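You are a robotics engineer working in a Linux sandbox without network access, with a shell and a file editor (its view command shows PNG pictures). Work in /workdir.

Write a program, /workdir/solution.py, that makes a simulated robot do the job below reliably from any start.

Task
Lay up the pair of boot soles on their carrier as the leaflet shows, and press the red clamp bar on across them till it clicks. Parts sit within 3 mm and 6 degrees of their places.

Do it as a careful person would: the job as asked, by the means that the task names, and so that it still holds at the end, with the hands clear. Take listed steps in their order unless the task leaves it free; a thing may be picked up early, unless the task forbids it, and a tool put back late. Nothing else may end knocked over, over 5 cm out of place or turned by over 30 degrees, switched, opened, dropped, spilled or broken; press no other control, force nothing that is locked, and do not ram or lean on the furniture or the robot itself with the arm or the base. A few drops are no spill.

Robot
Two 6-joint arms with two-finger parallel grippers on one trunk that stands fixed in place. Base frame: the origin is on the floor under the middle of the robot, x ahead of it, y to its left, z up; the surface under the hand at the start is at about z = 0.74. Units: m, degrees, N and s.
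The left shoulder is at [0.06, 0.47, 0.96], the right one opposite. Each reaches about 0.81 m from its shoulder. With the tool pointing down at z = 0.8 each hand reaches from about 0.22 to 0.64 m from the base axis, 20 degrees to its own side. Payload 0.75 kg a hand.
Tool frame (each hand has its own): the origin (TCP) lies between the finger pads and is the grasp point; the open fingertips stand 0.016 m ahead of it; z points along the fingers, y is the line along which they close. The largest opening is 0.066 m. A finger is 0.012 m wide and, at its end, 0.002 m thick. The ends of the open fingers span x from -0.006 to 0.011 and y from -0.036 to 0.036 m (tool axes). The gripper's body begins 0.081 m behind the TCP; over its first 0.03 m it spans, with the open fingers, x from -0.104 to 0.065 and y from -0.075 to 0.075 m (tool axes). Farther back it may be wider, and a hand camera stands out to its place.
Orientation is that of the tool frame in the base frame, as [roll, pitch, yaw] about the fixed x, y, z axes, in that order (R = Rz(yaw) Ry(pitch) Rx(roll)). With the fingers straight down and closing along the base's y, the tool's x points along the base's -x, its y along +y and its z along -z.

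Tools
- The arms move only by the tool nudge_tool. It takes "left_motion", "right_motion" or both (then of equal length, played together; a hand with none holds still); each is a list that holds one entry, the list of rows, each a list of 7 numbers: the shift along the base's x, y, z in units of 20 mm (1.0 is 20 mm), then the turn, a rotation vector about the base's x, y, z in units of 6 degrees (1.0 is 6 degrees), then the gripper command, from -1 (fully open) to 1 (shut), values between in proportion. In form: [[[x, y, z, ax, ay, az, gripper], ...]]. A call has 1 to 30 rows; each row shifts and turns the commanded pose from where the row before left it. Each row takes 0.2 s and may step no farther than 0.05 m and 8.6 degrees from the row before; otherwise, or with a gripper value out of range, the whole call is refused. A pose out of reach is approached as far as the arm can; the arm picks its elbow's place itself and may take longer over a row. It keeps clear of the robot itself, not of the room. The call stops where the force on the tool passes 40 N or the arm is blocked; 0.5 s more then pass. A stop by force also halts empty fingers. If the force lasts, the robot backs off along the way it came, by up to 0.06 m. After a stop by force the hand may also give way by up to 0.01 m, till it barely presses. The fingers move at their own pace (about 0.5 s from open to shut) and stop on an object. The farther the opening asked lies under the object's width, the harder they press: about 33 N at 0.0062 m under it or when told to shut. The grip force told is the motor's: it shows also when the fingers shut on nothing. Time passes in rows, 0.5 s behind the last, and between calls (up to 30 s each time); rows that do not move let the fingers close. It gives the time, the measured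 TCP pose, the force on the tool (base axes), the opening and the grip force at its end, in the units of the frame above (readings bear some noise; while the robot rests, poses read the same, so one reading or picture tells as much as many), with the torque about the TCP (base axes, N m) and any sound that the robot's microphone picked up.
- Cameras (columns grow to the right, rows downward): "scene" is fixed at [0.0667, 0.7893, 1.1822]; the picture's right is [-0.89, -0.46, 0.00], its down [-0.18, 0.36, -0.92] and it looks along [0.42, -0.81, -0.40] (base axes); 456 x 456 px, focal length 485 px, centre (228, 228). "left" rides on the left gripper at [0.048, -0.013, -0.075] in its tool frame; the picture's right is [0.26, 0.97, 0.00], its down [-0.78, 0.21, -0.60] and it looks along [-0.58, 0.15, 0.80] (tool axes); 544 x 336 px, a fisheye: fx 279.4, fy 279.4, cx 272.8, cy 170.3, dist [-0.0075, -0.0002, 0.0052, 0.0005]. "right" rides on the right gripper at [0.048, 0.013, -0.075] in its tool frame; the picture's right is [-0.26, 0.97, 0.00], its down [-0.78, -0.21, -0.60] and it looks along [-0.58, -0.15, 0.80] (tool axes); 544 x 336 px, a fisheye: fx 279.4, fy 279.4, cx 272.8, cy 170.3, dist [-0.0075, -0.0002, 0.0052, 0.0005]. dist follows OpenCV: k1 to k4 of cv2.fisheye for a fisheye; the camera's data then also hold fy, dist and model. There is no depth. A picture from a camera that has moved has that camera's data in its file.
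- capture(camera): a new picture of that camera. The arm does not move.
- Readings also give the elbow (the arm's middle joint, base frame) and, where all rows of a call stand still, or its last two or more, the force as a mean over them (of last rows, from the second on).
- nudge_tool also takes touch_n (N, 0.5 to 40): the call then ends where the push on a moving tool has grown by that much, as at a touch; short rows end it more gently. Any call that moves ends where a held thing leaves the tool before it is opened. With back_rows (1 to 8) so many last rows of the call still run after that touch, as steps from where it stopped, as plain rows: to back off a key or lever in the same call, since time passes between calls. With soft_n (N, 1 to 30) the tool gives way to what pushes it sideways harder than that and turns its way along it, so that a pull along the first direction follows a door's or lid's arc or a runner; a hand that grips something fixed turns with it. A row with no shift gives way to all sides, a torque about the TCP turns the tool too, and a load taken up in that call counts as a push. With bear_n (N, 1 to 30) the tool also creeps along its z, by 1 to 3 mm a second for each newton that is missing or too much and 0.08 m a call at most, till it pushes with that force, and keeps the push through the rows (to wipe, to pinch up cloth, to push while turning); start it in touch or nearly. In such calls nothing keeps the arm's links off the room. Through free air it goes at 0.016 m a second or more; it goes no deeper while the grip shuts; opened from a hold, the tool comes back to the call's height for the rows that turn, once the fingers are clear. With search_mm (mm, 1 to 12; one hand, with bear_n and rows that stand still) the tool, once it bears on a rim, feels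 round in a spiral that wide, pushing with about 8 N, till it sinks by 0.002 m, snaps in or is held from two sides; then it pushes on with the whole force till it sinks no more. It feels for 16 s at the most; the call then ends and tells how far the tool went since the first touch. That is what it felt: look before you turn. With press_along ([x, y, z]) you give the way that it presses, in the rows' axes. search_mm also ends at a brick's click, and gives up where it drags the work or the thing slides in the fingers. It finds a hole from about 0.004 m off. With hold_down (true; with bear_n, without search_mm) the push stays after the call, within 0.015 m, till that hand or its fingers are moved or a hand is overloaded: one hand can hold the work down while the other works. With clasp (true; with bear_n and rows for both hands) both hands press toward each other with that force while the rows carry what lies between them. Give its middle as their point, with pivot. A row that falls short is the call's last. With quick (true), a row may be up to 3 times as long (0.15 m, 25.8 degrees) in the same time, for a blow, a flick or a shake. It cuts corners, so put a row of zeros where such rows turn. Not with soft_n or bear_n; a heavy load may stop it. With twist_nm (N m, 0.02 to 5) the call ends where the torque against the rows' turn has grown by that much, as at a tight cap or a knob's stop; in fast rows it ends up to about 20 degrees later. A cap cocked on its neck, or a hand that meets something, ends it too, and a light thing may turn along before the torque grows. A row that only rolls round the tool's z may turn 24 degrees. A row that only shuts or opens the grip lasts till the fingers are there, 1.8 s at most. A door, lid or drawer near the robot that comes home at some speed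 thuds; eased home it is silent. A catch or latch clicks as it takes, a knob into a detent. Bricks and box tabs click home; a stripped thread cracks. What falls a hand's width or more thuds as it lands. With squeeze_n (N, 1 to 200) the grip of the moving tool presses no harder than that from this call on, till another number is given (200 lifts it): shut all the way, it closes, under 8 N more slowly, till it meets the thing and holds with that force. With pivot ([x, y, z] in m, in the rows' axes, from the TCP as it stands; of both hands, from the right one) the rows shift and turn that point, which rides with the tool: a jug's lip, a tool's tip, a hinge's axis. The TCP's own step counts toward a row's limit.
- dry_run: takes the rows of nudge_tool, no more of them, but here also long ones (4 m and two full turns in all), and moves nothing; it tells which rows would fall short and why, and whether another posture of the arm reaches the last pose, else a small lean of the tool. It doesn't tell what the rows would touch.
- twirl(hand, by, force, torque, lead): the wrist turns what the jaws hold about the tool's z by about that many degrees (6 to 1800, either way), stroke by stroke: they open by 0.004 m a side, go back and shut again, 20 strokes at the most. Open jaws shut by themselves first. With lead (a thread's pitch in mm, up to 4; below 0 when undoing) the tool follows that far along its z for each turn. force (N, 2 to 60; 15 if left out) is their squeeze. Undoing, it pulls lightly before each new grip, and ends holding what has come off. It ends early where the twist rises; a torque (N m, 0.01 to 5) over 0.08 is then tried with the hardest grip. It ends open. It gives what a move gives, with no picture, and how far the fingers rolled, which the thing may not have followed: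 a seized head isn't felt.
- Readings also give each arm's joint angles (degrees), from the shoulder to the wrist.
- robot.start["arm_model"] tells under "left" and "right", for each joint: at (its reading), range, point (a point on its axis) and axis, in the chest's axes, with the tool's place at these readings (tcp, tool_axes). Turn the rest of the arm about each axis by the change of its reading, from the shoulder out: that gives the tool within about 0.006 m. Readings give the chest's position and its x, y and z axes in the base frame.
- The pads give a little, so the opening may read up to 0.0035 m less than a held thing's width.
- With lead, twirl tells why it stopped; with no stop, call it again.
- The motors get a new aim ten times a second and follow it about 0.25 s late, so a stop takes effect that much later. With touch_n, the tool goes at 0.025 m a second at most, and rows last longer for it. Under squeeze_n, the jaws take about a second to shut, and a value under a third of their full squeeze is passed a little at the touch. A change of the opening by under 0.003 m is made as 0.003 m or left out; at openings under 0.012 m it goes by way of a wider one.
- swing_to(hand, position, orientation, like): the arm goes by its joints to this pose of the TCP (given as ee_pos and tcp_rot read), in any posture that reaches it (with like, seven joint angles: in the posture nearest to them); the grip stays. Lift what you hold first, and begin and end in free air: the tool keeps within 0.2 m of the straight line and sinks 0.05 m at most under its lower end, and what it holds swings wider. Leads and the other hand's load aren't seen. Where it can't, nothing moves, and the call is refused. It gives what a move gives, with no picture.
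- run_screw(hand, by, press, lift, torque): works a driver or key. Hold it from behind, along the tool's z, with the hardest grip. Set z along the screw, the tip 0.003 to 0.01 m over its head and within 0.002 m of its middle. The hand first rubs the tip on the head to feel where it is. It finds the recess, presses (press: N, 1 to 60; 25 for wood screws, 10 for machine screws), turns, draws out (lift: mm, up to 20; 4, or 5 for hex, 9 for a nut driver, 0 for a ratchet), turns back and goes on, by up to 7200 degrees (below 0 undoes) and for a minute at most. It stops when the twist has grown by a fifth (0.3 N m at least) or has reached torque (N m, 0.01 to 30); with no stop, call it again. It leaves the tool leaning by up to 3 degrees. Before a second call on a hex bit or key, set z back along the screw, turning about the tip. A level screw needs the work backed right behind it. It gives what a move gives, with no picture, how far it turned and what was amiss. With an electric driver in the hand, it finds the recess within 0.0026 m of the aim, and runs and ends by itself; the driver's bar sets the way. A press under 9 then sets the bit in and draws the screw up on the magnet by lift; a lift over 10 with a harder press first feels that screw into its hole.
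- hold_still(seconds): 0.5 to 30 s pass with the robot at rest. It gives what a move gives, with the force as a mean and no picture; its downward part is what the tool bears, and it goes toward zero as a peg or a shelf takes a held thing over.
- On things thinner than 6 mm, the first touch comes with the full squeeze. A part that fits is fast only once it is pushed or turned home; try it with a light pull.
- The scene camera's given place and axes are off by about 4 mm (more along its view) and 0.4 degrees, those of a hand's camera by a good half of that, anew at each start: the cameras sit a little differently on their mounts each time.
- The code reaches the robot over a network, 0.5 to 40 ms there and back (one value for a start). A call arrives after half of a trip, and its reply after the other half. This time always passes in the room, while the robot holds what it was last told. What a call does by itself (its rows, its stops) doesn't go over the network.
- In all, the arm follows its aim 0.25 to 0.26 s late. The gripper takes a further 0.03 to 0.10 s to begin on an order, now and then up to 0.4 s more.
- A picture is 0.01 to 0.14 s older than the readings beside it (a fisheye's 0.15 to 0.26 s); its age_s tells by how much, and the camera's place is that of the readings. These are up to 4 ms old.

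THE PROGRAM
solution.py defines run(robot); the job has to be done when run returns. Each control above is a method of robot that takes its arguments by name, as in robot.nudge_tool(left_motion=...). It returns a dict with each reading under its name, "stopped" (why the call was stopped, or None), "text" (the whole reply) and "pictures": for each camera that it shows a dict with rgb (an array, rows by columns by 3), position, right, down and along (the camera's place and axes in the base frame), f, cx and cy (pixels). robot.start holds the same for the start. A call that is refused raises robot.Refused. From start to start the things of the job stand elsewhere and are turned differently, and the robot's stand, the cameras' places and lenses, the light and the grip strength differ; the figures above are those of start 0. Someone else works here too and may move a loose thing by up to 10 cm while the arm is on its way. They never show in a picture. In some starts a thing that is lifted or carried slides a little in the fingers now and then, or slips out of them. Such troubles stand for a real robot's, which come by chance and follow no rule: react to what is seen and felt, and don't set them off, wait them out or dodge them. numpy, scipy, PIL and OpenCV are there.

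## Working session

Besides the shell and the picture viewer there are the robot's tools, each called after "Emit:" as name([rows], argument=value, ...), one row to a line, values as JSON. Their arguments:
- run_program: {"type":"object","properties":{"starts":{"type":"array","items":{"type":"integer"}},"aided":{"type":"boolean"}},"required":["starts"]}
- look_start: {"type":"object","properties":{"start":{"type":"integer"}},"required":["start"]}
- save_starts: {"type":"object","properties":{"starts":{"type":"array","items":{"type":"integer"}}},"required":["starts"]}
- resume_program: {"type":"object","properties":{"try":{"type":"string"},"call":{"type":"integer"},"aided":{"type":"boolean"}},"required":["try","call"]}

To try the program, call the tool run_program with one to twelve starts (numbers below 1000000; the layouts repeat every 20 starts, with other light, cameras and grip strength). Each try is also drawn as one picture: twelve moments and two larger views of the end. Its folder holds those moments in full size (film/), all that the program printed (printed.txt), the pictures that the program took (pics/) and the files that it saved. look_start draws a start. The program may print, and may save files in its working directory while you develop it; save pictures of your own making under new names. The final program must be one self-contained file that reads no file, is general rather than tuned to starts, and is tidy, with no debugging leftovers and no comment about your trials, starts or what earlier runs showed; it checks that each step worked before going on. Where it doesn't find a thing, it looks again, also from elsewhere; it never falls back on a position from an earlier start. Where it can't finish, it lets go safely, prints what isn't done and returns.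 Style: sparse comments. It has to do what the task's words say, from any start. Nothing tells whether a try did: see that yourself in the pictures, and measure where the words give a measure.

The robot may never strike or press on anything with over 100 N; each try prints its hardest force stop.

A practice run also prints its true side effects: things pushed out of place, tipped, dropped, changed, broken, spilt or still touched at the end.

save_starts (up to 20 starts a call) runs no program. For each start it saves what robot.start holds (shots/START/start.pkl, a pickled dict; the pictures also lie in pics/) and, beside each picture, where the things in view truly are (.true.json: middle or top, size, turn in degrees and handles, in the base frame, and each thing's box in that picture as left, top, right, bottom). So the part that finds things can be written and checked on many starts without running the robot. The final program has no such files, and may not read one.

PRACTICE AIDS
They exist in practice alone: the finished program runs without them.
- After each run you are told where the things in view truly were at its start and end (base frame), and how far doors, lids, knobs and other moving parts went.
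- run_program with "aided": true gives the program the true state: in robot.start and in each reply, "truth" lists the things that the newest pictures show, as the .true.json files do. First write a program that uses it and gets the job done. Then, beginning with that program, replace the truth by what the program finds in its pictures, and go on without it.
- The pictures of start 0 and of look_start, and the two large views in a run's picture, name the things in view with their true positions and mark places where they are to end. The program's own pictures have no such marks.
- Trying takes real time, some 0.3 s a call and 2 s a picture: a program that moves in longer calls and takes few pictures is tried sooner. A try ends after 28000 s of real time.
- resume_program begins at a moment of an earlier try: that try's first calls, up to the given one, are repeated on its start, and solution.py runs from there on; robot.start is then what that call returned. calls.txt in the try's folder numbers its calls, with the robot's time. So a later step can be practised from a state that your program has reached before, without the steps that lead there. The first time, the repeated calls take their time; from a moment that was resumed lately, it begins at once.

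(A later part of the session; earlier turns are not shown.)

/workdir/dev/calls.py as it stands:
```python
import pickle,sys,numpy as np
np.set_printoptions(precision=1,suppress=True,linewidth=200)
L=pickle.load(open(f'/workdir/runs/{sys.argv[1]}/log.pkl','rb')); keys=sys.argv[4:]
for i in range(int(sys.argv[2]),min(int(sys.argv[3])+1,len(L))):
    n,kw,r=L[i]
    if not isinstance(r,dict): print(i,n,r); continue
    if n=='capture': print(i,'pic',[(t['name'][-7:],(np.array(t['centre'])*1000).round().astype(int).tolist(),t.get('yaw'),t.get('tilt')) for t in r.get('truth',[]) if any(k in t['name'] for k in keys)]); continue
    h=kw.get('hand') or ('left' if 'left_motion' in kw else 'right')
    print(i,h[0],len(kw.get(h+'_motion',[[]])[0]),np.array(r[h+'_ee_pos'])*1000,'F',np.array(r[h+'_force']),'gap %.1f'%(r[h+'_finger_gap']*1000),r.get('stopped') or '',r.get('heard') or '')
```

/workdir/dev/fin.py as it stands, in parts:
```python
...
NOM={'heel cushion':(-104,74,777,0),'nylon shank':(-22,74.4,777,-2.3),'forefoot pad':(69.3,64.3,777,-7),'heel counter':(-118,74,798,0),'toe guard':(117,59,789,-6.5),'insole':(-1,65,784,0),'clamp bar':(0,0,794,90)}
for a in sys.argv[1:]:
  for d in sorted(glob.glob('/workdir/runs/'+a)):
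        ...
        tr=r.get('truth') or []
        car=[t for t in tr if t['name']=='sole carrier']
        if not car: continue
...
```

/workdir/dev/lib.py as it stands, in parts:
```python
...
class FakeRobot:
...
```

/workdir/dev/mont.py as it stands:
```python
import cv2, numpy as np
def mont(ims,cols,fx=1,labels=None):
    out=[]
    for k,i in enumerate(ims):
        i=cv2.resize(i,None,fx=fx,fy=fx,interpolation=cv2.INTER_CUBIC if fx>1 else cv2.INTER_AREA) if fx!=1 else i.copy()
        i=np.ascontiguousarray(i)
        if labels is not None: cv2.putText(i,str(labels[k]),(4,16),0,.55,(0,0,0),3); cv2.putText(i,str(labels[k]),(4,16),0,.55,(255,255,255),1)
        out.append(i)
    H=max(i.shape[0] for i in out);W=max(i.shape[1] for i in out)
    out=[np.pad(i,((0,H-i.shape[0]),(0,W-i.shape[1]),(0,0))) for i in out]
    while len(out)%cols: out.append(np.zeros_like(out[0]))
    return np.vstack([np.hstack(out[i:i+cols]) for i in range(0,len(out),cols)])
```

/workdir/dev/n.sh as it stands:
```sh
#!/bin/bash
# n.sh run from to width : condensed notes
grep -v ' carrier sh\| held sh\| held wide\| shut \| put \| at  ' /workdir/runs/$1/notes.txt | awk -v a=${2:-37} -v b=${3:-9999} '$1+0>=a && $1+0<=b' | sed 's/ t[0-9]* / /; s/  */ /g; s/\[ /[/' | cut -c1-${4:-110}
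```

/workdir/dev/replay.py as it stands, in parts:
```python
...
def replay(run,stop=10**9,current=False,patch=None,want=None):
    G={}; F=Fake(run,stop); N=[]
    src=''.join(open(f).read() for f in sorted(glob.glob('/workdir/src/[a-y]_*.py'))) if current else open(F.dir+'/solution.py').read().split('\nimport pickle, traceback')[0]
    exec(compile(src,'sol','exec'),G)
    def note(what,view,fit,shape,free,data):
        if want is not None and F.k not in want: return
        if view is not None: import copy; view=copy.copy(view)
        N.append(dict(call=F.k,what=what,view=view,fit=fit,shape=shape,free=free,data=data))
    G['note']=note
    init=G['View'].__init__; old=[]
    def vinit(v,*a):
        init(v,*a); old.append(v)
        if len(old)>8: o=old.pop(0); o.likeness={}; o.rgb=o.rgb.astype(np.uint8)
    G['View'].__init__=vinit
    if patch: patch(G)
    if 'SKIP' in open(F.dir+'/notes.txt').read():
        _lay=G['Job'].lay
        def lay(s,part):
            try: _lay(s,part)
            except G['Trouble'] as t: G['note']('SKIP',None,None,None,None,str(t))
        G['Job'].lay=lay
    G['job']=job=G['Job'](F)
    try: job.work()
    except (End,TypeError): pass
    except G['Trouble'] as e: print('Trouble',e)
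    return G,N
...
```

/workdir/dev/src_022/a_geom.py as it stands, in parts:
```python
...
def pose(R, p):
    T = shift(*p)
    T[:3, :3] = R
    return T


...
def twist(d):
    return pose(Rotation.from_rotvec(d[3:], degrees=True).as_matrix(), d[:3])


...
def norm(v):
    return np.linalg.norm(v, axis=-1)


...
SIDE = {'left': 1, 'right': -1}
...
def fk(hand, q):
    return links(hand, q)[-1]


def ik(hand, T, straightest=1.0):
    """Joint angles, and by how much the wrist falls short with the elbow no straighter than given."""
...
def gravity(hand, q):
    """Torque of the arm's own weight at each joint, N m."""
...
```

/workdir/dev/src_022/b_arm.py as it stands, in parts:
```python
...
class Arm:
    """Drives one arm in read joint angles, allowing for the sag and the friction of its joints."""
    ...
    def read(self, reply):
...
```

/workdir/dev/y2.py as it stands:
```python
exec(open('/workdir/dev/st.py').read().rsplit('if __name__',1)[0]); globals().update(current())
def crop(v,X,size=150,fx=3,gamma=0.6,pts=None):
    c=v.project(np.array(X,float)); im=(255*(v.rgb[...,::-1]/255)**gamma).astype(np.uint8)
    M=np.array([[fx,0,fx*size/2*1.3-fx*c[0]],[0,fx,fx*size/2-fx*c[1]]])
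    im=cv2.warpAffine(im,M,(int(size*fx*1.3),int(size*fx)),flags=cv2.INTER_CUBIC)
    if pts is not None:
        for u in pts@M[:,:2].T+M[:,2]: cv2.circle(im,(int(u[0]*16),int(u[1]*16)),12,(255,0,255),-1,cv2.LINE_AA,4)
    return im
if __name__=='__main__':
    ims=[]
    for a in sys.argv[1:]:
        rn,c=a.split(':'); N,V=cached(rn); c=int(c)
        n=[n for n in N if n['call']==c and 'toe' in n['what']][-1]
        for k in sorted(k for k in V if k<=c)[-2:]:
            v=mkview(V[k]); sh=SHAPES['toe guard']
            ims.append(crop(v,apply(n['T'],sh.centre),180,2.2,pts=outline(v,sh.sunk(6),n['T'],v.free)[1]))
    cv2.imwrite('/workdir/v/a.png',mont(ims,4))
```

```bash
cd /workdir; dev/n.sh 022_start62 36 62 150; python3 dev/calls.py 022_start62 42 62 cushion | cut -c1-260; echo; dev/n.sh 022_start71 55 86 150; cat dev/z6.py; cat dev/st.py
```

```text
36 left heel cushion sh0.89 n154 [0.59 0.69 2.52 -0.15 -0.09 -0. 0.89 0.17]
36 left shank sh0.84 n330 [0.95 0.28 0.18 0.25 0.1 -0.19 0.84 0.27]
36 left forefoot pad sh0.89 n248 [1.68 -0.02 0.3 -0.05 -0.08 -0.49 0.89 0.09]
36 left forefoot pad sh0.63 n246 [1.93 -1.82 1.3 -0.09 -0.08 -5.67 0.63 0.12]
36 left heel counter sh0.80 n214 [3.45 -0.26 -1.75 0.11 -10.82 -0.28 0.8 10.82]
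36 left heel counter sh0.43 n236 [5.19 1.68 3.29 -0.83 -0.15 -10.29 0.43 0.84]
36 left toe guard sh0.79 n396 [-0.38 0.1 -0.96 -1.13 -1.15 1.43 0.79 1.62]
36 left insole sh0.55 n417 [2.25 3.27 -2.73 0.01 -1.02 -1.98 0.55 1.02]
36 right insole sh0.86 n425 [0.8 -0.62 -0.47 -1.47 0.13 0.81 0.86 1.48]
36 right heel cushion sh0.90 n137 [-1.24 -0.53 0.7 -0.09 0.05 -0. 0.9 0.11]
36 right shank sh0.94 n302 [0.91 0.4 -0.39 0.29 0.07 -2.59 0.94 0.3 ]
36 right shank sh0.79 n299 [-0.39 5.91 -0.45 0.16 0.15 -2.75 0.79 0.22]
36 right forefoot pad sh0.92 n288 [1.99 1.28 0.44 0.19 0.16 -4.67 0.92 0.25]
36 right forefoot pad sh0.72 n288 [2.94 -0.02 0.06 -0.36 -0.07 -3.18 0.72 0.36]
36 right heel counter sh0.89 n281 [1.05 0.03 0.32 0.07 0.22 -0.23 0.89 0.23]
36 right toe guard sh0.94 n367 [0.82 -1.84 -3.2 -3.45 5.62 -1.77 0.94 6.59]
36 right toe guard sh0.68 n378 [3.63 -3.63 -1.55 -0.46 1.03 15.79 0.68 1.13]
36 left insole sh0.96 n408 [0.07 -0.01 0.37 2.04 0.01 0.28 0.96 2.04]
36 clamp bar sh0.97 n199 [1.18 -3.2 -1.64 -0.15 0.29 0.39 0.97 0.32]
36 clamp bar sh0.90 n200 [-3.75 -3.01 -1.52 -0.1 0.08 0.54 0.9 0.13]
36 plan left heel cushion left 0.2 10
39 left heel cushion sh0.77 n60 [0.34 -1.43 -2.78 0.21 -0.09 0.11 0.77 0.19]
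48 poke [1.16 -0.42 0.03 1.22 3.74 3.97 1. ]
52 poke [-1.05 -0.27 0.02 1.08 4.42 4.59 -0.4 ]
59 left heel cushion sh0.88 n120 [-0.5 -0.47 2.28 0.21 0.12 0.01 0.88 0.25]
59 inspect [-0.5 -0.47 2.28 0.21 0.12 0.01 0.88]
61 left heel cushion sh0.89 n180 [-0.54 -0.35 2.45 -0. 0.3 -0.01 0.89 0.3 ]
61 inspect [-0.54 -0.35 2.45 -0. 0.3 -0.01 0.89]
61 TROUBLE the left heel cushion does not sit in its place
42 l 2 [436.6 171.3 772.4] F [-0.7 -0.3 -0.1] gap 35.2  
43 l 8 [437.2 171.5 795.9] F [ 0.  -0.5 -0.4] gap 35.2  
44 pic [('cushion', [434, 175, 778], -123.0, 0), ('cushion', [458, -195, 754], -90.0, 0)]
45 l 19 [386.4  69.9 813.9] F [1.8 0.2 0.2] gap 35.2  
46 pic [('cushion', [384, 74, 795], -123.0, 0), ('cushion', [458, -195, 754], -90.0, 0)]
47 l 9 [387.2  68.9 800.4] F [-1.4 -0.1  1. ] gap 35.2  
48 pic [('cushion', [385, 73, 782], -123.0, 1), ('cushion', [458, -195, 754], -90.0, 0)]
49 l 7 [386.7  69.8 813.4] F [-0.1  0.8 -0.8] gap 35.2  
50 pic [('cushion', [385, 74, 795], -123.0, 1), ('cushion', [458, -195, 754], -90.0, 0)]
51 l 9 [384.9  69.2 801.1] F [-0.2  0.  -0.4] gap 35.2  
52 pic [('cushion', [383, 73, 782], -123.0, 1), ('cushion', [458, -195, 754], -90.0, 0)]
53 l 1 [384.8  69.3 801.2] F [ 0.8 -1.8 -0.9] gap 35.2  
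54 l 2 [384.6  69.2 801.4] F [ 1.9 -1.5 -1.1] gap 53.1  
55 l 11 [384.3  68.7 846.3] F [ 2.4 -3.3  0.3] gap 53.1  
56 l 2 [384.   69.2 844.6] F [ 2.9 -3.9  0.2] gap 65.9  
57 pic [('cushion', [384, 74, 779], -122.0, 7), ('cushion', [458, -195, 754], -90.0, 0)]
58 l 28 [395.1 104.2 876. ] F [-0.8  1.  -1. ] gap 65.9  
59 pic [('cushion', [384, 74, 779], -122.0, 7), ('cushion', [458, -195, 754], -90.0, 0)]
60 l 21 [415.   60.5 875.3] F [-0.1 -0.7 -0.2] gap 65.9  
61 pic [('cushion', [384, 74, 779], -122.0, 7), ('cushion', [458, -195, 754], -90.0, 0)]
62 l 17 [517.3  87.2 968.1] F [ 4.1 -2.7  0.5] gap 65.9  

55 left heel cushion sh0.89 n120 [0.2 -0.77 0.84 0.9 -0.42 0.03 0.89 1. ]
55 inspect [0.2 -0.77 0.84 0.9 -0.42 0.03 0.89]
55 plan right heel cushion right 0.2 10
58 right heel cushion sh0.78 n60 [1.34 -0.03 -2.47 -0.05 -0.08 0.07 0.78 0.3 ]
68 poke [1.28 0.51 -0.05 1.36 4.09 4.29 0.5 ]
72 poke [0.49 1.04 0.15 1.15 4.14 4.3 0.6 ]
76 poke [-0.16 -0.15 -0.02 0.22 4.14 4.31 -0.1 ]
83 right heel cushion sh0.85 n120 [-0.52 -0.32 2.53 -0.63 -0.07 -0.02 0.85 0.63]
83 inspect [-0.52 -0.32 2.53 -0.63 -0.07 -0.02 0.85]
85 right heel cushion sh0.88 n180 [-0.54 -0.27 2.63 -0.97 0.38 0.03 0.88 1.04]
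85 inspect [-0.54 -0.27 2.63 -0.97 0.38 0.03 0.88]
85 TROUBLE the right heel cushion does not sit in its place
exec(open('/workdir/dev/y2.py').read().rsplit('if __name__',1)[0])
import types
kind=sys.argv[1]; Job.judge.__globals__['note']=lambda w,v,f,s,fr,d: w=='inspect' and OUT.append(d)
for rn in sys.argv[2:]:
    N,V=cached(rn)
    for i,n in enumerate(N):
        if n['what']=='inspect' and kind in N[i-1]['what']:
            m=N[i-1]; part=Part(kind,1 if 'left' in m['what'] else -1 if 'right' in m['what'] else 0); part.pose=m['T']; c=apply(m['T'],part.shape.centre)
            t=min([t for t in m['truth'] if kind in t['name']],key=lambda t:norm(np.array(t['centre'])*1000-c))
            views=[mkview(V[k]) for k in sorted(k for k in V if k<=n['call'])[-2:]]
            for v in views: v.carrier=n['C']
            me=Job.__new__(Job); me.cal=types.SimpleNamespace(carrier=lambda:n['C']); me.known=lambda p:[]; OUT=[]
            f=me.judge(part,views)
            print(rn[4:],n['call'],part.seated,OUT[-1].round(1),'tilt %.1f'%tilt(f.T),'|',t['tilt'],t['foot_top_z'])
"""replay; cache the notes with views and the truth"""
exec(open('/workdir/dev/replay.py').read().split("if __name__")[0])
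import os
def cached(rn):
    f=f'/tmp/cache_{rn}.pkl'
    if os.path.exists(f): return pickle.load(open(f,'rb'))
    out=[]; log=pickle.load(open(f'/workdir/runs/{rn}/log.pkl','rb')); views={}
    def patch(G):
        old=G['note']
        def note(what,view,fit,shape,free,data):
            job=G['job']; k=job.robot.k; h=job.hold
            out.append(dict(call=k,what=what,data=data if what!='TROUBLE' else str(data),T=fit and fit.T,share=fit and fit.share,truth=log[k][2].get('truth',[]),C=job.cal.carrier(),
                part=h and h.part.name,pose=h and h.part.pose,grasp=h and h.grasp,hand=view.hand if view else h and h.hand,viewT=view and view.T,tool=view and job.cal.tool(view.hand,view.q)))
        G['note']=note
        pic=G['Job'].picture
        def picture(s,hand):
            v=pic(s,hand); views[s.robot.k]=v; return v
        G['Job'].picture=picture
    replay(rn,patch=patch)
    V={k:{a:(b.astype(np.uint8) if a=='rgb' else {} if a=='likeness' else b) for a,b in v.__dict__.items()} for k,v in views.items()}
    pickle.dump((out,V),open(f,'wb')); return out,V
def current():
    G={}; exec(''.join(open(f).read() for f in sorted(glob.glob('/workdir/src/[a-y]_*.py'))),G); G['note']=lambda *a:None; G.pop('run'); return G
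def mkview(d):
    v=View.__new__(View); v.__dict__=dict(d,rgb=d['rgb'].astype(np.float32),likeness={}); return v
if __name__=='__main__':
    for rn in sys.argv[1:]: cached(rn)
```

```bash
cd /workdir; cat > dev/pk.py <<'E'
"""pokes against the truth, from the notes"""
import sys,glob,pickle,numpy as np
exec(open('/workdir/dev/fin.py').read().split('for a in')[0])
kind=sys.argv[1]; key=[k for k in NOM if kind in k][0]; rows=[]
for a in sys.argv[2:]:
  for d in sorted(glob.glob('/workdir/runs/'+a)):
    L=pickle.load(open(d+'/log.pkl','rb')); cur=None; line=''
    for l in open(d+'/notes.txt'):
        w=l.split()
        if len(w)<3: continue
        if w[2]=='plan': cur=' '.join(w[3:-3]); lean=w[-3][0]+w[-1]
        if w[2]=='put': final=w[-1]=='True'; n=0
        if w[2]=='poke' and kind in cur and final:
            v=[float(x) for x in l[l.index('[')+1:l.index(']')].split()]; tr=L[int(w[0])][2]['truth']; n+=1
            C=[t for t in tr if t['name']=='sole carrier']
            if not C: continue
            C=C[0]; a_=np.radians(C['yaw']+90); R=np.array([[np.cos(a_),np.sin(a_)],[-np.sin(a_),np.cos(a_)]]); s=1 if 'left' in cur else -1 if 'right' in cur else 0
            x,y,z,yaw=NOM[key]
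            es=[(np.r_[R@(np.array(t['centre'][:2])-C['centre'][:2])*1000-[x,y*s],t['centre'][2]*1000-z],t) for t in tr if key in t['name']]
            if not es: continue
            e,t=min(es,key=lambda e:np.linalg.norm(e[0]))
            rows.append((d[14:],int(w[0]),lean,n,v,e,t['tilt'],(t['yaw']-C['yaw']-yaw*(s or 1)+45)%90-45))
if __name__=='__main__':
  for z in sorted({round(r[5][2]) for r in rows}):
    print('true z',z,' '.join('%.1f'%((r[4][4]+r[4][5])/2) for r in rows if round(r[5][2])==z))
E
for k in cushion shank pad counter guard bar; do echo $k; python3 dev/pk.py $k '022*'; done
```

```text
cushion
true z 0 0.9
true z 1 0.1 -0.2
true z 2 2.0 1.6 2.0
true z 3 3.2 2.8 1.9 2.4 3.2 2.5 1.9 3.1 2.3 2.5 2.6 2.5
true z 4 4.0 4.2 3.4 4.3 1.7 3.7 3.5 2.7 4.0
true z 5 4.8 3.9 4.5 3.5 5.2 4.9 4.2 4.2 4.2 4.8 5.0 4.5 4.6 4.0
true z 6 5.6 6.0
true z 7 6.1
shank
true z 1 3.4 0.3 2.5 1.6 2.0 1.7 1.7 1.8
true z 2 1.9 2.2 3.1 5.1 3.0 2.4 2.6 2.3 2.9 2.9 2.3
true z 3 4.7 3.6 3.0 3.7 4.0 4.1 3.7 2.7 3.6
true z 4 4.9 4.4 4.6 4.5 5.3 3.2
true z 5 4.7 6.1
true z 6 7.0 6.6 7.1 9.3 7.3
true z 7 8.9
true z 9 10.4
true z 10 10.7
pad
true z 1 0.3 1.0 1.0 3.6
true z 2 3.1 2.5 3.9 3.3 3.5 2.4 2.4 2.8 2.4 3.1
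true z 3 5.0 3.0 2.8 4.7
true z 4 4.0 3.0 3.3 5.5 4.4 4.3 3.6
true z 5 4.3 5.5 4.6 4.6 5.4 5.2 4.3
true z 6 4.5 5.7 5.1 3.5 5.4 5.4 5.2 5.0 4.9 4.9 5.0 5.0 4.8
true z 7 6.1 5.8 5.9
true z 8 5.8 8.0
counter
true z 0 0.2 0.4 0.1 0.4 0.6 -0.3
true z 1 1.1 1.7 1.7 2.3 0.6 -0.4 0.1 0.2 2.1 1.6 0.1 1.2
true z 2 3.5 3.4 1.7 1.0 0.2 1.1 -2.6 1.2
true z 3 -1.6 2.1 2.4
true z 5 2.6
true z 6 6.2 6.8 5.9 5.8 5.9 7.7 5.6 5.6 5.0 4.7 4.2 7.0 5.3 2.2 5.3 4.4 5.1
true z 7 7.0 7.6 6.6
true z 8 8.6 8.6
true z 9 9.6 6.7
true z 10 8.0 7.7
true z 11 12.3
guard
true z 0 0.7
true z 1 1.3 4.9 -1.2 0.6 1.1 -0.7 1.8 -0.1 0.7
true z 2 2.5 0.4 1.7 1.9 2.0 -2.2 1.8
true z 3 1.7 3.1 1.2 2.8 2.5 -2.7 -2.0
true z 4 1.3 2.9 3.6 4.4 3.8 1.7 1.9
true z 5 5.8 5.4 3.2 2.9 3.9 1.9
true z 6 7.0 3.7 4.3 8.0 4.6 5.9 6.2 6.2 6.0 3.7 5.4 3.6 3.5 4.8 5.8
true z 7 6.0 7.9 5.0 2.8
true z 8 5.4
true z 9 7.4 6.6 2.9 5.0 4.6
true z 10 9.7 9.2 9.7 6.5 8.7 8.9 9.3
true z 11 11.5
bar
true z 2 1.4
true z 3 2.5
true z 4 3.5 3.1 3.7 1.7
true z 5 3.9
true z 6 4.1
true z 7 7.7
true z 9 8.0 9.3 9.1
true z 11 10.3
true z 12 10.6
```

```bash
cd /workdir; dev/n.sh 022_start75 37 60 150; python3 dev/calls.py 022_start75 37 52 cushion | cut -c1-200; echo; dev/n.sh 022_start66 190 248 150;  python3 dev/calls.py 022_start66 198 240 pad | cut -c1-200
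```

```text
39 left heel cushion sh0.82 n60 [1.9 -0.19 0.91 -0.03 -0.03 0.02 0.82 0.13]
46 TROUBLE the fingers missed the left heel cushion
48 plan left heel cushion left 0.2 10
50 left heel cushion sh0.00 n60 [-0. 0. 0. 0. 0. 0. 0. 0.]
56 left heel cushion sh0.89 n180 [1.17 0.31 0.05 0.02 0.15 -0. 0.89 0.15]
56 left heel cushion sh0.89 n180 [1.18 0.32 9.01 0.01 0.14 0. 0.89 0.14]
60 left heel cushion sh0.87 n120 [-0.26 0.11 1.6 0.13 0.02 -0.07 0.87 0.22]
60 plan left heel cushion left 0.2 10
37 r 30 [ 357.8 -420.8  999.7] F [ 1.3  0.8 -0.8] gap 66.0  
38 l 21 [460.5 291.7 812.9] F [ 0.7  0.4 -0.2] gap 66.0  
39 pic [('cushion', [458, 295, 754], -90.0, 0), ('cushion', [418, -129, 754], -15.0, 0)]
40 l 2 [460.5 291.6 813. ] F [ 1.4 -0.3 -0.4] gap 52.8  
41 l 12 [461.5 292.  767.9] F [-1.   0.   0.4] gap 52.8  
42 l 2 [461.7 291.9 768.1] F [-0.6  0.7 -0.3] gap 0.0  
43 l 1 [461.8 291.8 768.1] F [ 1.3  0.3 -0.3] gap 0.0  
44 l 2 [461.9 291.7 768.2] F [ 0.7  0.7 -0.7] gap 53.2  
45 l 11 [461.9 291.6 812.6] F [ 1.6 -0.6 -0.7] gap 53.2  
46 l 2 [462.  291.6 812.7] F [ 0.8 -1.2 -0.5] gap 66.0  
47 l 21 [405.1 129.9 969.8] F [-1.8  0.3 -1.5] gap 66.0  
48 pic [('cushion', [461, 352, 754], -87.0, 0), ('cushion', [418, -129, 754], -15.0, 0)]
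49 l 21 [462.2 295.8 815.2] F [ 0.2  0.  -1. ] gap 66.0  
50 pic [('cushion', [461, 352, 754], -87.0, 0), ('cushion', [418, -129, 754], -15.0, 0)]
51 l 18 [399.  216.8 948.6] F [-0.5  0.4 -0.7] gap 66.0  
52 pic [('cushion', [461, 352, 754], -87.0, 0), ('cushion', [418, -129, 754], -15.0, 0)]

191 right forefoot pad sh0.90 n141 [0.65 1.17 2.03 1.63 -0.13 -1.15 0.9 1.64]
191 inspect [0.65 1.17 2.03 1.63 -0.13 -1.15 0.9 ]
194 right forefoot pad sh0.87 n237 [0.32 0.61 2.39 2. 0.11 -0.33 0.87 2. ]
194 inspect [0.32 0.61 2.39 2. 0.11 -0.33 0.87]
194 TROUBLE the right forefoot pad does not sit in its place
196 plan right forefoot pad right 3.5 40
199 right forefoot pad sh0.80 n96 [-1.17 -0.57 1.53 0.51 -0.23 0.45 0.8 2.51]
207 TROUBLE the fingers missed the right forefoot pad
209 plan right forefoot pad right 4.9 40
211 right forefoot pad sh0.39 n96 [1.03 -8.99 -0.52 -0.02 0.01 -1.26 0.39 0.02]
220 right forefoot pad sh0.72 n288 [-2.55 0.68 10.66 0.86 1.77 7.72 0.72 1.97]
220 right forefoot pad sh0.62 n288 [-0.73 0.34 8.68 0.36 -0.19 -1.75 0.62 0.4 ]
220 right forefoot pad sh0.69 n288 [3.44 -2.61 -4.54 0.25 0.62 -2.3 0.69 0.67]
224 right forefoot pad sh0.92 n192 [-1.75 3.1 -0.42 -1.83 -1.45 -0.04 0.92 1.15]
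224 plan right forefoot pad right 21.3 40
228 right forefoot pad sh0.81 n96 [1.2 -0.37 2.16 -0.37 -0.02 0.43 0.81 1.5 ]
237 poke [0.34 0.12 -0.46 0.84 4.9 5.02 1.1 ]
241 poke [-0.96 1.21 0.45 1.07 3.55 4.17 -0.5 ]
248 right forefoot pad sh0.85 n192 [-0.64 -0.71 0.71 1. -0.09 0.15 0.85 1. ]
248 inspect [-0.64 -0.71 0.71 1. -0.09 0.15 0.85]
248 plan left heel counter left 0.5 10
198 r 15 [590.  -21.6 835.5] F [ 3.   4.2 -1.2] gap 65.8  
199 pic [('oot pad', [575, 125, 777], -96.0, 0), ('oot pad', [578, -2, 779], -82.0, 4)]
200 r 2 [589.7 -21.6 835.3] F [4.2 3.1 0.2] gap 65.8  
201 r 13 [588.2 -19.1 793.2] F [0.6 0.4 1. ] gap 65.8  
202 r 10 [589.3 -20.9 789.8] F [ 3.   3.7 -0.9] gap 65.8  
203 r 2 [588.2 -19.3 792.6] F [ 3.8  2.8 -0.6] gap 0.0  
204 r 1 [588.4 -19.  792.8] F [ 1.1  0.5 -0.1] gap 0.0  
205 r 2 [588.6 -18.4 793. ] F [ 0.2  0.7 -0.7] gap 65.9  
206 r 11 [587.9 -16.8 836.4] F [-2.4 -2.  -1.2] gap 65.9  
207 r 2 [588.1 -16.7 836.9] F [-1.5 -2.   0.3] gap 65.9  
208 r 17 [521.6 -61.5 953.7] F [1.8 1.8 0. ] gap 65.9  
209 pic [('oot pad', [578, 113, 777], -97.0, 0), ('oot pad', [577, -15, 777], -83.0, 0)]
210 r 17 [587.4 -20.  837.1] F [-3.  -4.1 -0.2] gap 65.9  
211 pic [('oot pad', [578, 113, 777], -97.0, 0), ('oot pad', [577, -15, 777], -83.0, 0)]
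212 r 30 [ 526.9 -288.2  960.8] F [5.  2.6 0.6] gap 65.9  
213 r 24 [ 349.7 -420.  1003.5] F [0.6 0.1 0.6] gap 65.9  
214 l 27 [487.3  82.8 934.5] F [ 1.9 -1.2  0.3] gap 65.8  
215 pic [('oot pad', [578, 113, 777], -97.0, 0), ('oot pad', [577, -15, 777], -83.0, 0)]
216 l 25 [466.1 -28.9 943.3] F [-3.3  3.8 -2.1] gap 65.8  
217 pic [('oot pad', [578, 113, 777], -97.0, 0), ('oot pad', [577, -15, 777], -83.0, 0)]
218 l 30 [571.7  98.1 937.8] F [ 4.9 -4.2  0.4] gap 65.8  
219 l 7 [580.6 111.6 943.2] F [-5.1  3.2 -0.8] gap 65.8  
220 pic [('oot pad', [578, 113, 777], -97.0, 0), ('oot pad', [577, -15, 777], -83.0, 0)]
221 l 14 [576.1  50.9 889.5] F [ 3.  -1.8 -0.6] gap 65.8  
222 pic [('oot pad', [578, 113, 777], -97.0, 0), ('oot pad', [577, -15, 777], -83.0, 0)]
223 l 28 [504.   29.7 873.5] F [-1.3  1.5 -0.8] gap 65.8  
224 pic [('oot pad', [578, 113, 777], -97.0, 0), ('oot pad', [577, -15, 777], -83.0, 0)]
225 l 30 [ 366.1  410.2 1000. ] F [ 0.5 -0.4 -0.2] gap 65.8  
226 r 30 [ 554.5 -240.   933.9] F [-3.6 -2.9 -0.1] gap 65.9  
227 r 24 [587.8 -30.  831. ] F [-1.4 -1.6  0. ] gap 65.9  
228 pic [('oot pad', [578, 113, 777], -97.0, 0), ('oot pad', [577, -15, 777], -83.0, 0)]
229 r 2 [587.9 -30.  831.3] F [-1.5 -1.9 -0.2] gap 65.9  
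230 r 12 [590.4 -33.2 786.4] F [3.1 3.7 3.1] gap 66.0  
231 r 2 [590.8 -34.5 786.5] F [-0.9 -0.6  0.2] gap 46.2  
232 r 8 [590.5 -34.1 810.8] F [ 2.1  2.9 -0.7] gap 46.2  
233 pic [('oot pad', [578, 113, 777], -97.0, 0), ('oot pad', [578, -15, 801], -83.0, 4)]
234 r 13 [589.9 -34.8 802.5] F [-0.8 -1.1  0.3] gap 46.2  
235 pic [('oot pad', [578, 113, 777], -97.0, 0), ('oot pad', [577, -16, 793], -84.0, 3)]
236 r 9 [591.1 -33.1 790.1] F [-3.8 -3.3  1.1] gap 46.2  
237 pic [('oot pad', [578, 113, 777], -97.0, 0), ('oot pad', [578, -14, 780], -84.0, 3)]
238 r 7 [592.7 -34.9 800.4] F [ 3.1  1.9 -0.4] gap 46.2  
239 pic [('oot pad', [578, 113, 777], -97.0, 0), ('oot pad', [580, -16, 791], -84.0, 4)]
240 r 10 [590.  -32.7 788.7] F [ 3.8  4.2 -0.5] gap 46.2  
```

```bash
cd /workdir; cat > dev/pk2.py <<'E'
exec(open('/workdir/dev/pk.py').read().split("if __name__")[0])
np.set_printoptions(precision=1,suppress=True,sign=' ')
f=lambda a:' '.join('%4.1f'%x for x in a)
for r in rows: print(('%s %d %s'%r[:3]).replace('022_start','').ljust(12) if r[3]==1 else ' '*12,'est',f(r[4][:6]),'| true',' '.join('%2.0f'%x for x in r[5]),'y%.0f t%d'%(r[7],r[6]))
E
python3 dev/pk2.py guard '022*'
```

```text
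61 352 l40   est  0.1  0.1  0.1  0.1  1.2  1.5 | true -1  1  1 y0 t1
61 373 r45   est  2.3 -3.0 -0.2  3.8  4.2  5.7 | true  0  2  1 y0 t1
             est  1.4  2.6 -0.6  3.2  9.1 10.4 | true -0  4 10 y0 t1
             est -1.5  0.2  0.1  1.6  6.5  7.4 | true -2  3  6 y2 t2
             est  2.2  3.2  1.8  3.5 -2.0 -0.3 | true -1  1  1 y2 t1
             est -0.7  1.8 -0.8  2.2  5.5  6.5 | true -3  2  7 y0 t2
             est  3.1 -1.6 -0.3  3.4 10.8 12.3 | true  2  0 11 y0 t2
             est  1.7  2.8  1.1  3.0  0.4  2.3 | true -1  0  4 y0 t1
             est -1.6 -0.7 -1.2  2.5  5.2  6.3 | true -3 -0  5 y0 t2
62 280 l35   est  0.2 -1.4 -0.3  1.2  0.4  0.8 | true  1 -2  1 y-0 t1
62 301 r40   est -1.7 -1.1 -1.1  2.6  4.9  6.0 | true -2 -3  8 y-2 t2
             est -0.1  2.2  0.6  2.0  3.2  4.2 | true  0  1  6 y-0 t1
             est  0.4  0.5 -0.3  0.7  2.5  3.2 | true -1 -1  4 y-2 t1
64 257 l40   est  3.0 -2.8 -0.6  4.0  3.9  4.8 | true  0 -1  6 y-0 t0
             est  0.1  0.9  0.8  0.7  2.2  2.8 | true -1  1  2 y2 t0
64 283 r35   est  2.5 -1.8 -0.2  3.0  8.7  9.6 | true  1 -1 10 y0 t1
             est  2.5  0.0  1.1  2.5  7.5  8.4 | true -2  1  6 y0 t0
             est -3.6  2.6 -0.5  4.3  4.2  4.9 | true -5  2  6 y0 t0
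             est -2.5  1.4 -0.1  2.8  5.5  6.2 | true -3  2  6 y0 t1
             est  3.0  0.2  1.6  3.0  5.4  6.9 | true -2  0  6 y0 t0
             est  3.3 -0.4  0.3  3.3  5.5  6.8 | true -2 -1  6 y-0 t0
             est -2.3 -2.0 -1.7  3.9  5.5  6.6 | true -3 -2  6 y-2 t0
             est -0.1 -0.7 -0.4  0.7  7.6  8.2 | true -1  1  7 y0 t1
64 333 r35   est  0.9  1.0  0.4  1.3  1.5  1.9 | true  0  1  3 y0 t1
66 327 l30   est  0.1  0.3  0.2  0.2  5.3  5.5 | true  0  0  5 y-0 t1
             est -0.1 -0.2  0.1  0.2  1.0  1.2 | true -1 -1  1 y-0 t1
66 368 r40   est  1.3  1.6  0.8  1.9 -0.2  1.0 | true -1 -0  2 y-0 t0
             est  0.9  0.6 -0.9  1.2  2.3  4.1 | true -1 -1  5 y-2 t1
             est -1.4  0.5  0.8  2.1  3.0  4.5 | true -3 -1  6 y0 t0
             est -0.8 -0.2  0.4  1.2  4.4  5.6 | true -1  0  7 y0 t1
             est  0.7 -0.1 -0.2  0.7  2.2  3.6 | true  0  0  5 y-0 t0
69 246 l35   est  2.7  0.6  0.0  2.8  9.1 10.2 | true  2  1 10 y-0 t1
             est -0.8 -0.2  0.3  1.0  3.5  4.4 | true -1  0  5 y0 t1
             est -0.4 -0.3  0.3  0.6  1.3  2.0 | true -1  0  2 y0 t1
69 293 r35   est  0.8  1.9  0.7  1.8  5.3  5.6 | true  0  2  6 y0 t1
             est  1.3  0.7 -0.4  1.5  3.3  4.0 | true -1  1  4 y-0 t1
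             est -0.7 -0.7 -0.5  1.2  4.0  4.8 | true -1  0  4 y-0 t1
             est -0.1 -0.2  0.1  0.2  2.8  3.4 | true -1  0  3 y0 t1
70 235 l30   est  1.5 -4.2 -0.6  4.1  3.0 11.9 | true  0 -3  9 y-2 t3
             est  0.1  1.3  0.5  1.1  6.2  6.9 | true  0  3  9 y0 t2
             est -0.1 -1.0  0.6  1.3  1.4  2.4 | true  0  1  5 y2 t1
70 279 r40   est  1.3  2.4  1.7  2.2  0.8  1.6 | true  0  2  3 y0 t1
             est  1.7  2.3 -0.6  3.1  3.0  4.3 | true -1 -0  6 y-4 t2
             est -0.7  0.1 -0.3  1.0  2.1  4.9 | true -3 -3  6 y-2 t1
             est  0.8 -1.1 -1.3  1.1  5.7  7.3 | true -2 -5 10 y-4 t3
             est -1.1  1.4  0.9  2.0  2.1  3.5 | true -5 -3  7 y-2 t2
70 320 l40   est  0.7  0.2  0.0  0.7  1.8  2.1 | true  0  1  2 y0 t0
71 255 l35   est -0.1 -1.2 -0.1  1.1  0.5  0.9 | true -1 -1  0 y-0 t0
71 293 r35   est -0.8  2.6 -0.2  2.7  3.7  5.8 | true -2  1  6 y0 t0
             est  0.0 -0.4 -0.4  0.4  2.5  3.1 | true -1 -1  3 y-0 t1
72 224 l35   est  3.7 -1.1 -0.1  3.9  7.9  9.5 | true  2 -1 10 y-0 t1
             est -0.2 -0.5  0.5  0.7  2.2  2.8 | true -1  0  3 y0 t1
72 264 r35   est -0.5 -0.5 -0.4  0.9  3.5  4.1 | true -1  0  4 y-0 t1
             est -0.7  1.0  0.3  1.3 -0.8 -0.7 | true -1  0  1 y-0 t1
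73 240 l35   est -0.3  0.6  0.6  0.8  1.5  2.1 | true -1  1  1 y0 t1
73 277 r40   est  0.2 -0.2  0.0  0.3  1.9  2.1 | true  0  1  2 y0 t1
75 289 l20   est -1.2 -4.6 -0.9  4.5 -3.9 -1.4 | true -2  0  3 y0 t1
             est  3.6  0.6  0.6  3.6  8.2  9.6 | true  2  1 10 y0 t1
             est -1.0 -1.2 -0.5  1.7  2.7  3.1 | true -2  3  9 y0 t2
75 335 l30   est -0.2 -0.9  0.1  1.0 -0.6  0.5 | true -1  1  1 y0 t1
76 258 l35   est  0.1 -1.5 -0.4  1.3  0.3  1.0 | true -1 -2  1 y-0 t1
76 279 r20   est  1.4  1.4 -0.1  2.0  4.8  5.1 | true  1 -2  9 y-0 t2
             est -0.8  3.4  0.6  3.3 -2.8 -1.6 | true -1 -1  2 y-2 t1
             est -1.1  3.6  0.4  3.6 -3.0 -1.1 | true -1 -1  3 y-2 t1
             est  2.5 -3.2 -0.9  3.9  8.7  9.9 | true  1 -5 10 y-2 t1
             est  0.1  0.8  0.5  0.6  4.5  4.8 | true -2 -4  9 y-0 t2
             est -0.0  0.9 -0.2  1.0  0.9  2.4 | true -2 -2  4 y-2 t1
78 296 l30   est -0.2 -1.4 -0.1  1.3  1.7  2.1 | true -1 -1  4 y-0 t1
78 315 r45   est -0.2  1.0  0.1  0.9  5.4  6.1 | true -2  2  6 y0 t1
             est  0.5  0.1 -0.1  0.5  1.5  2.2 | true -1 -0  2 y-0 t1
```

```bash
cd /workdir; cat > dev/fr.py <<'E'
exec(open('/workdir/dev/lib.py').read())
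D=[]
for d in sorted(glob.glob('/workdir/runs/022*')):
    L=pickle.load(open(d+'/log.pkl','rb')); arms={h:Arm(FakeRobot(L[0][2]),h) for h in SIDE}; T={}
    pokes={int(l.split()[0])-1 for l in open(d+'/notes.txt') if ' poke ' in l}
    for i,(n,kw,r) in enumerate(L):
        if not isinstance(r,dict): continue
        if n=='swing_to':
            h=kw['hand']; T[h]=pose(Rotation.from_euler('xyz',kw['orientation'],degrees=True).as_matrix(),np.array(kw['position'])*1000); arms[h].read(r)
        if n=='nudge_tool':
            h='left' if 'left_motion' in kw else 'right'; q0=arms[h].q; arms[h].read(r)
            if r['stopped'] or 'bear_n' in kw: T.pop(h,None)
            if h not in T: continue
            A=[ik(h,T[h])[0]]
            for row in kw[h+'_motion'][0]:
                dd=np.array(row[:6])*[20,20,20,6,6,6]; T[h]=pose(twist(dd)[:3,:3]@T[h][:3,:3],T[h][:3,3]+dd[:3]); A.append(ik(h,T[h])[0])
            A=np.unwrap(A,period=360,axis=0); A+=360*np.round((arms[h].q-A[-1])/360)
            if 5<len(A)<30 and abs(A[-2]-A[-3]).max()<1e-6 and abs(A[-1]-A[-2]).max()>.01:
                D.append(dict(run=d[-2:],i=i,h=h,A=A,q=arms[h].q,q0=q0,poke=i in pokes,z=fk(h,arms[h].q)[2,3],F=arms[h].force,g=gravity(h,arms[h].q),gap=arms[h].opening))
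pickle.dump(D,open('/tmp/fr.pkl','wb')); print(len(D))
E
python3 dev/fr.py; cat > dev/fr2.py <<'E'
exec(open('/workdir/dev/lib.py').read())
D=[d for d in pickle.load(open('/tmp/fr.pkl','rb')) if not d['poke'] and d['z']>805]
for j in range(6):
  print('joint',j)
  for h in SIDE:
    out=[];res=[]
    for run in sorted({d['run'] for d in D}):
        S=[d for d in D if d['run']==run and d['h']==h and abs(d['q'][j]-d['q0'][j])>1 and abs(d['A'][-2,j]-d['A'][-1,j])>.01]
        way=np.array([np.sign(d['A'][-2,j]-d['A'][-1,j]) for d in S]); e=np.array([d['q'][j]-d['A'][-2,j] for d in S]); g=np.array([d['g'][j] for d in S])
        g0=g-g.mean(); X=np.c_[np.ones(len(S)),g0,-way,-way*(abs(g)-abs(g).mean())] if j else np.c_[np.ones(len(S)),0*g,-way,0*g]
        c=np.linalg.lstsq(X,e,rcond=None)[0]; out.append(c); res.append((e-X@c).std())
    out=np.array(out); print('  ',h,'g %.2f'%g.mean(),'mean',out.mean(0),'sd',out.std(0),'res %.2f'%np.mean(res),'bands',out[:,2])
E
python3 dev/fr2.py
```

```text
2115
joint 0
   left g 0.00 mean [0.03 0.   0.14 0.  ] sd [0.07 0.   0.03 0.  ] res 0.11 bands [0.14 0.18 0.13 0.15 0.15 0.13 0.15 0.1  0.1  0.1  0.18 0.15]
   right g 0.00 mean [0.01 0.   0.13 0.  ] sd [0.08 0.   0.02 0.  ] res 0.12 bands [0.12 0.14 0.16 0.09 0.13 0.15 0.12 0.14 0.1  0.14 0.11 0.11]
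joint 1
   left g 8.45 mean [1.46 0.15 1.15 0.08] sd [0.19 0.04 0.06 0.02] res 0.22 bands [1.19 1.22 1.14 1.13 1.11 1.22 1.24 1.04 1.1  1.1  1.16 1.17]
   right g 9.51 mean [1.44 0.16 1.21 0.07] sd [0.17 0.04 0.08 0.02] res 0.23 bands [1.2  1.2  1.14 1.18 1.21 1.23 1.26 1.1  1.3  1.23 1.05 1.38]
joint 2
   left g 4.14 mean [ 0.39  0.04  0.33 -0.02] sd [0.2  0.3  0.05 0.19] res 0.36 bands [0.24 0.34 0.26 0.32 0.34 0.39 0.3  0.32 0.27 0.36 0.42 0.39]
   right g 4.22 mean [ 0.51  0.1   0.35 -0.14] sd [0.32 0.3  0.1  0.26] res 0.43 bands [0.28 0.38 0.29 0.34 0.18 0.37 0.4  0.33 0.5  0.26 0.31 0.54]
joint 3
   left g -0.01 mean [0.03 0.47 0.08 0.27] sd [0.04 0.49 0.06 0.93] res 0.20 bands [-0.03  0.13  0.1   0.04  0.14  0.14 -0.03  0.1  -0.01  0.08  0.13  0.12]
   right g 0.01 mean [-0.01  0.19  0.12  0.27] sd [0.06 0.46 0.04 1.26] res 0.18 bands [0.18 0.13 0.13 0.04 0.12 0.12 0.1  0.1  0.16 0.12 0.16 0.1 ]
joint 4
   left g 0.08 mean [-0.02  0.31  0.2   0.6 ] sd [0.11 0.56 0.03 0.44] res 0.26 bands [0.16 0.21 0.15 0.19 0.18 0.21 0.26 0.2  0.15 0.18 0.2  0.25]
   right g 0.12 mean [-0.08  0.34  0.17 -0.07] sd [0.15 0.49 0.05 0.56] res 0.30 bands [0.16 0.18 0.18 0.27 0.13 0.19 0.17 0.16 0.23 0.2  0.16 0.05]
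joint 5
   left g 0.00 mean [ 0.01 -1.49  0.19  1.06] sd [0.12 3.33 0.04 5.06] res 0.25 bands [0.11 0.23 0.23 0.22 0.2  0.21 0.16 0.17 0.15 0.19 0.14 0.26]
   right g 0.00 mean [-0.01  0.24  0.21 -0.96] sd [0.13 3.2  0.04 2.78] res 0.23 bands [0.24 0.21 0.19 0.16 0.14 0.25 0.18 0.21 0.26 0.23 0.24 0.19]
```

```bash
cd /workdir; cat > dev/fr3.py <<'E'
exec(open('/workdir/dev/lib.py').read())
D=[d for d in pickle.load(open('/tmp/fr.pkl','rb')) if d['run']==sys.argv[1] and int(sys.argv[2])<=d['i']<=int(sys.argv[3])]
print(D[0]['q'],D[0]['g'])
r=D[0]['q']
for d in D: print(d['i'],'P' if d['poke'] else ' ','q',d['q']-r,'q-aim',d['q']-d['A'][-1],'ff',d['A'][-2]-d['A'][-1],'F',d['F'])
E
python3 dev/fr3.py 64 280 312; python3 dev/fr3.py 61 370 402
```

```text
[ 21.24  62.92  39.13  36.92  60.21 119.21] [ 0.   10.87  4.27 -0.28  0.1  -0.01]
282 P q [0. 0. 0. 0. 0. 0.] q-aim [-0.02  1.4  -0.01  0.06  0.17 -0.06] ff [ 0.12  1.28  0.28  0.14 -0.17 -0.22] F [6.3 0.8 5.4]
284   q [-0.01 -0.51  0.27 -0.24  0.38  0.5 ] q-aim [-0.    2.06  0.6  -0.23 -0.23 -0.17] ff [ 0.   -1.28 -0.28 -0.14  0.17  0.22] F [ 6.4  2.4 -0.4]
286 P q [ 0.14  0.28  0.19  0.59  0.12 -0.38] q-aim [-0.    1.15  0.38 -0.08  0.12 -0.02] ff [ 0.12  1.28  0.28  0.14 -0.17 -0.22] F [-5.5 -1.2  2.1]
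288   q [ 0.15 -0.65  0.68  0.67  0.52 -0.32] q-aim [ 0.01  1.7   0.78  0.1  -0.24 -0.65] ff [ 0.   -1.28 -0.28 -0.14  0.17  0.22] F [ 5.7  2.2 -0.2]
290 P q [ 0.38 -1.04  2.88  0.79 -1.49 -0.29] q-aim [ 0.1   1.02  0.74 -0.23 -0.12  0.04] ff [ 0.12  1.28  0.28  0.14 -0.17 -0.22] F [-6.  -2.   0.6]
292   q [ 0.35 -2.4   3.88  0.87 -1.   -0.22] q-aim [-0.02  1.54  1.38  0.26 -0.45 -0.89] ff [-0.   -1.28 -0.28 -0.14  0.17  0.22] F [ 3.6  2.  -0.6]
294 P q [ 0.18 -0.53  1.85  1.1  -0.9  -1.  ] q-aim [ 0.1   0.83  1.11  0.2  -0.42 -0.58] ff [-0.12  1.28  0.28  0.14 -0.17 -0.22] F [3.1 1.4 0.3]
296   q [ 0.17 -1.81  2.07  0.81 -0.3  -0.36] q-aim [-0.01  1.51  0.57 -0.17 -0.22 -0.24] ff [-0.   -1.28 -0.28 -0.14  0.17  0.22] F [ 0.5  0.6 -0.6]
298 P q [-0.04 -0.01  0.82  0.88  0.03 -0.46] q-aim [ 0.03  0.97  1.09  0.06  0.02 -0.3 ] ff [-0.12  1.28  0.28  0.14 -0.17 -0.22] F [-3.3 -1.6  1.6]
300   q [-0.04 -1.42  1.89  0.58  0.23 -0.09] q-aim [ 0.    1.39  1.43 -0.2  -0.63 -0.49] ff [-0.   -1.28 -0.28 -0.14  0.17  0.22] F [4.3 1.7 0.1]
302 P q [ 0.1  -1.06  2.87  0.65 -1.7   0.13] q-aim [ 0.09  1.32  0.26 -0.13  0.12  0.06] ff [ 0.12  1.28  0.28  0.14 -0.17 -0.22] F [-2.8 -0.7  1. ]
304   q [ 0.1  -1.89  3.06  0.24 -1.08  0.58] q-aim [-0.    1.97  0.53 -0.27 -0.21 -0.41] ff [ 0.   -1.28 -0.28 -0.14  0.17  0.22] F [ 6.1  1.7 -0.7]
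306 P q [ 0.06 -1.73  4.27  0.79 -2.5   0.12] q-aim [-0.02  1.15  0.45  0.03  0.1   0.19] ff [ 0.    1.28  0.28  0.14 -0.17 -0.22] F [-4.6 -1.1  1.6]
308   q [ 0.07 -2.96  5.14  0.48 -2.12  0.52] q-aim [ 0.01  1.57  1.2  -0.17 -0.43 -0.48] ff [ 0.   -1.27 -0.28 -0.14  0.17  0.22] F [ 5.5  2.6 -0.3]
310 P q [-0.02 -0.34  1.45  1.35 -0.83 -1.3 ] q-aim [ 0.01  0.62  0.82 -0.27 -0.18 -0.05] ff [-0.12  1.28  0.28  0.14 -0.17 -0.22] F [-4.6 -1.9  1. ]
[ 24.21  46.87  75.57  44.21  18.43 129.81] [ 0.    9.75  3.92 -0.11  0.22 -0.01]
370   q [0. 0. 0. 0. 0. 0.] q-aim [ 0.06  1.18  1.04  0.27 -0.17 -0.25] ff [ 0.12  1.2   0.28  0.14 -0.17 -0.22] F [-1.6 -0.4 -0.1]
372 P q [ 0.05  2.37 -0.79  5.   -0.96 -5.19] q-aim [ 0.15  1.38  0.63  0.25 -0.23 -0.4 ] ff [ 0.    1.21 -0.28  0.14 -0.17 -0.22] F [ 0.5  0.4 -0.2]
374   q [ 0.04  1.34 -0.7   2.69 -0.14 -2.81] q-aim [ 0.1   1.67  0.75  0.45 -0.17 -0.54] ff [ 0.   -1.21  0.28 -0.14  0.17  0.22] F [ 0.3  1.5 -0.6]
376 P q [ 0.17  1.72 -0.62  5.66 -1.09 -5.43] q-aim [ 0.11  0.94  0.47  0.63 -0.19 -0.32] ff [ 0.12  1.21 -0.28  0.14 -0.17 -0.22] F [-3.5 -1.7  4. ]
378   q [ 0.17  0.95 -0.4   4.9  -0.86 -4.5 ] q-aim [ 0.1   1.5   0.94  1.23 -0.46 -1.17] ff [ 0.   -1.21  0.28 -0.14  0.17  0.22] F [ 2.   0.5 -0.2]
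380 P q [ -0.15   1.75   0.1    9.88  -0.91 -11.01] q-aim [ 0.12  1.04  0.7   1.05 -0.11 -1.3 ] ff [-0.12  1.2  -0.28  0.14 -0.17 -0.22] F [ 1.7  0.9 -0.2]
382   q [-0.1   0.82  0.24  8.32 -0.6  -9.08] q-aim [ 0.15  1.5   0.83  0.89 -0.44 -0.66] ff [-0.   -1.2   0.28 -0.14  0.17  0.22] F [-0.5  0.7 -1.1]
384 P q [-0.25  2.33 -0.34  8.5  -0.89 -9.  ] q-aim [ 0.09  1.4   0.62  0.12 -0.21  0.15] ff [-0.12  1.21 -0.28  0.14 -0.17 -0.22] F [ 0.3  0.9 -0.6]
386   q [-0.26  0.27 -0.02  5.06  0.11 -5.24] q-aim [ 0.1   1.35  0.95  0.9  -0.41 -0.83] ff [ 0.   -1.2   0.28 -0.14  0.17  0.22] F [-0.1  0.2  0.1]
388 P q [  0.07   1.3    1.02  10.42  -2.01 -10.29] q-aim [ 0.16  0.8   0.8   1.54 -0.11 -1.62] ff [ 0.12  1.2  -0.28  0.14 -0.17 -0.22] F [1.2 1.1 2.9]
390   q [ 0.08  0.13  1.2   8.09 -1.62 -7.62] q-aim [ 0.11  1.37  0.87  0.59 -0.44 -0.39] ff [ 0.   -1.2   0.28 -0.14  0.17  0.22] F [ 0.1 -0.2 -1.3]
392 P q [ -0.39   1.32   0.14   9.58  -1.23 -10.02] q-aim [ 0.09  0.68  0.33  0.22 -0.15 -0.16] ff [-0.12  1.2  -0.28  0.14 -0.17 -0.22] F [ 0.3 -0.9  0.4]
394   q [-0.35  0.48  0.2   7.92 -0.85 -8.27] q-aim [ 0.14  1.42  0.78  0.49 -0.28 -0.53] ff [-0.   -1.2   0.28 -0.14  0.17  0.22] F [ 0.4  1.2 -0.2]
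396 P q [ -0.19   1.73   0.61  10.13  -1.62 -10.26] q-aim [ 0.23  1.1   0.67  0.39 -0.5   0.13] ff [ 0.    1.2  -0.28  0.14 -0.17 -0.22] F [0.3 1.3 0.3]
398   q [-0.18  0.24  0.66  7.01 -0.64 -7.  ] q-aim [ 0.11  1.65  0.7   0.97 -0.22 -1.04] ff [-0.   -1.2   0.28 -0.14  0.17  0.22] F [ 1.2  0.7 -1.2]
400 P q [ -0.03   1.32   1.29  10.71  -2.22 -10.69] q-aim [ 0.19  1.11  0.58  0.83 -0.26 -0.79] ff [ 0.12  1.2  -0.28  0.14 -0.17 -0.22] F [1.8 1.  0.2]
```

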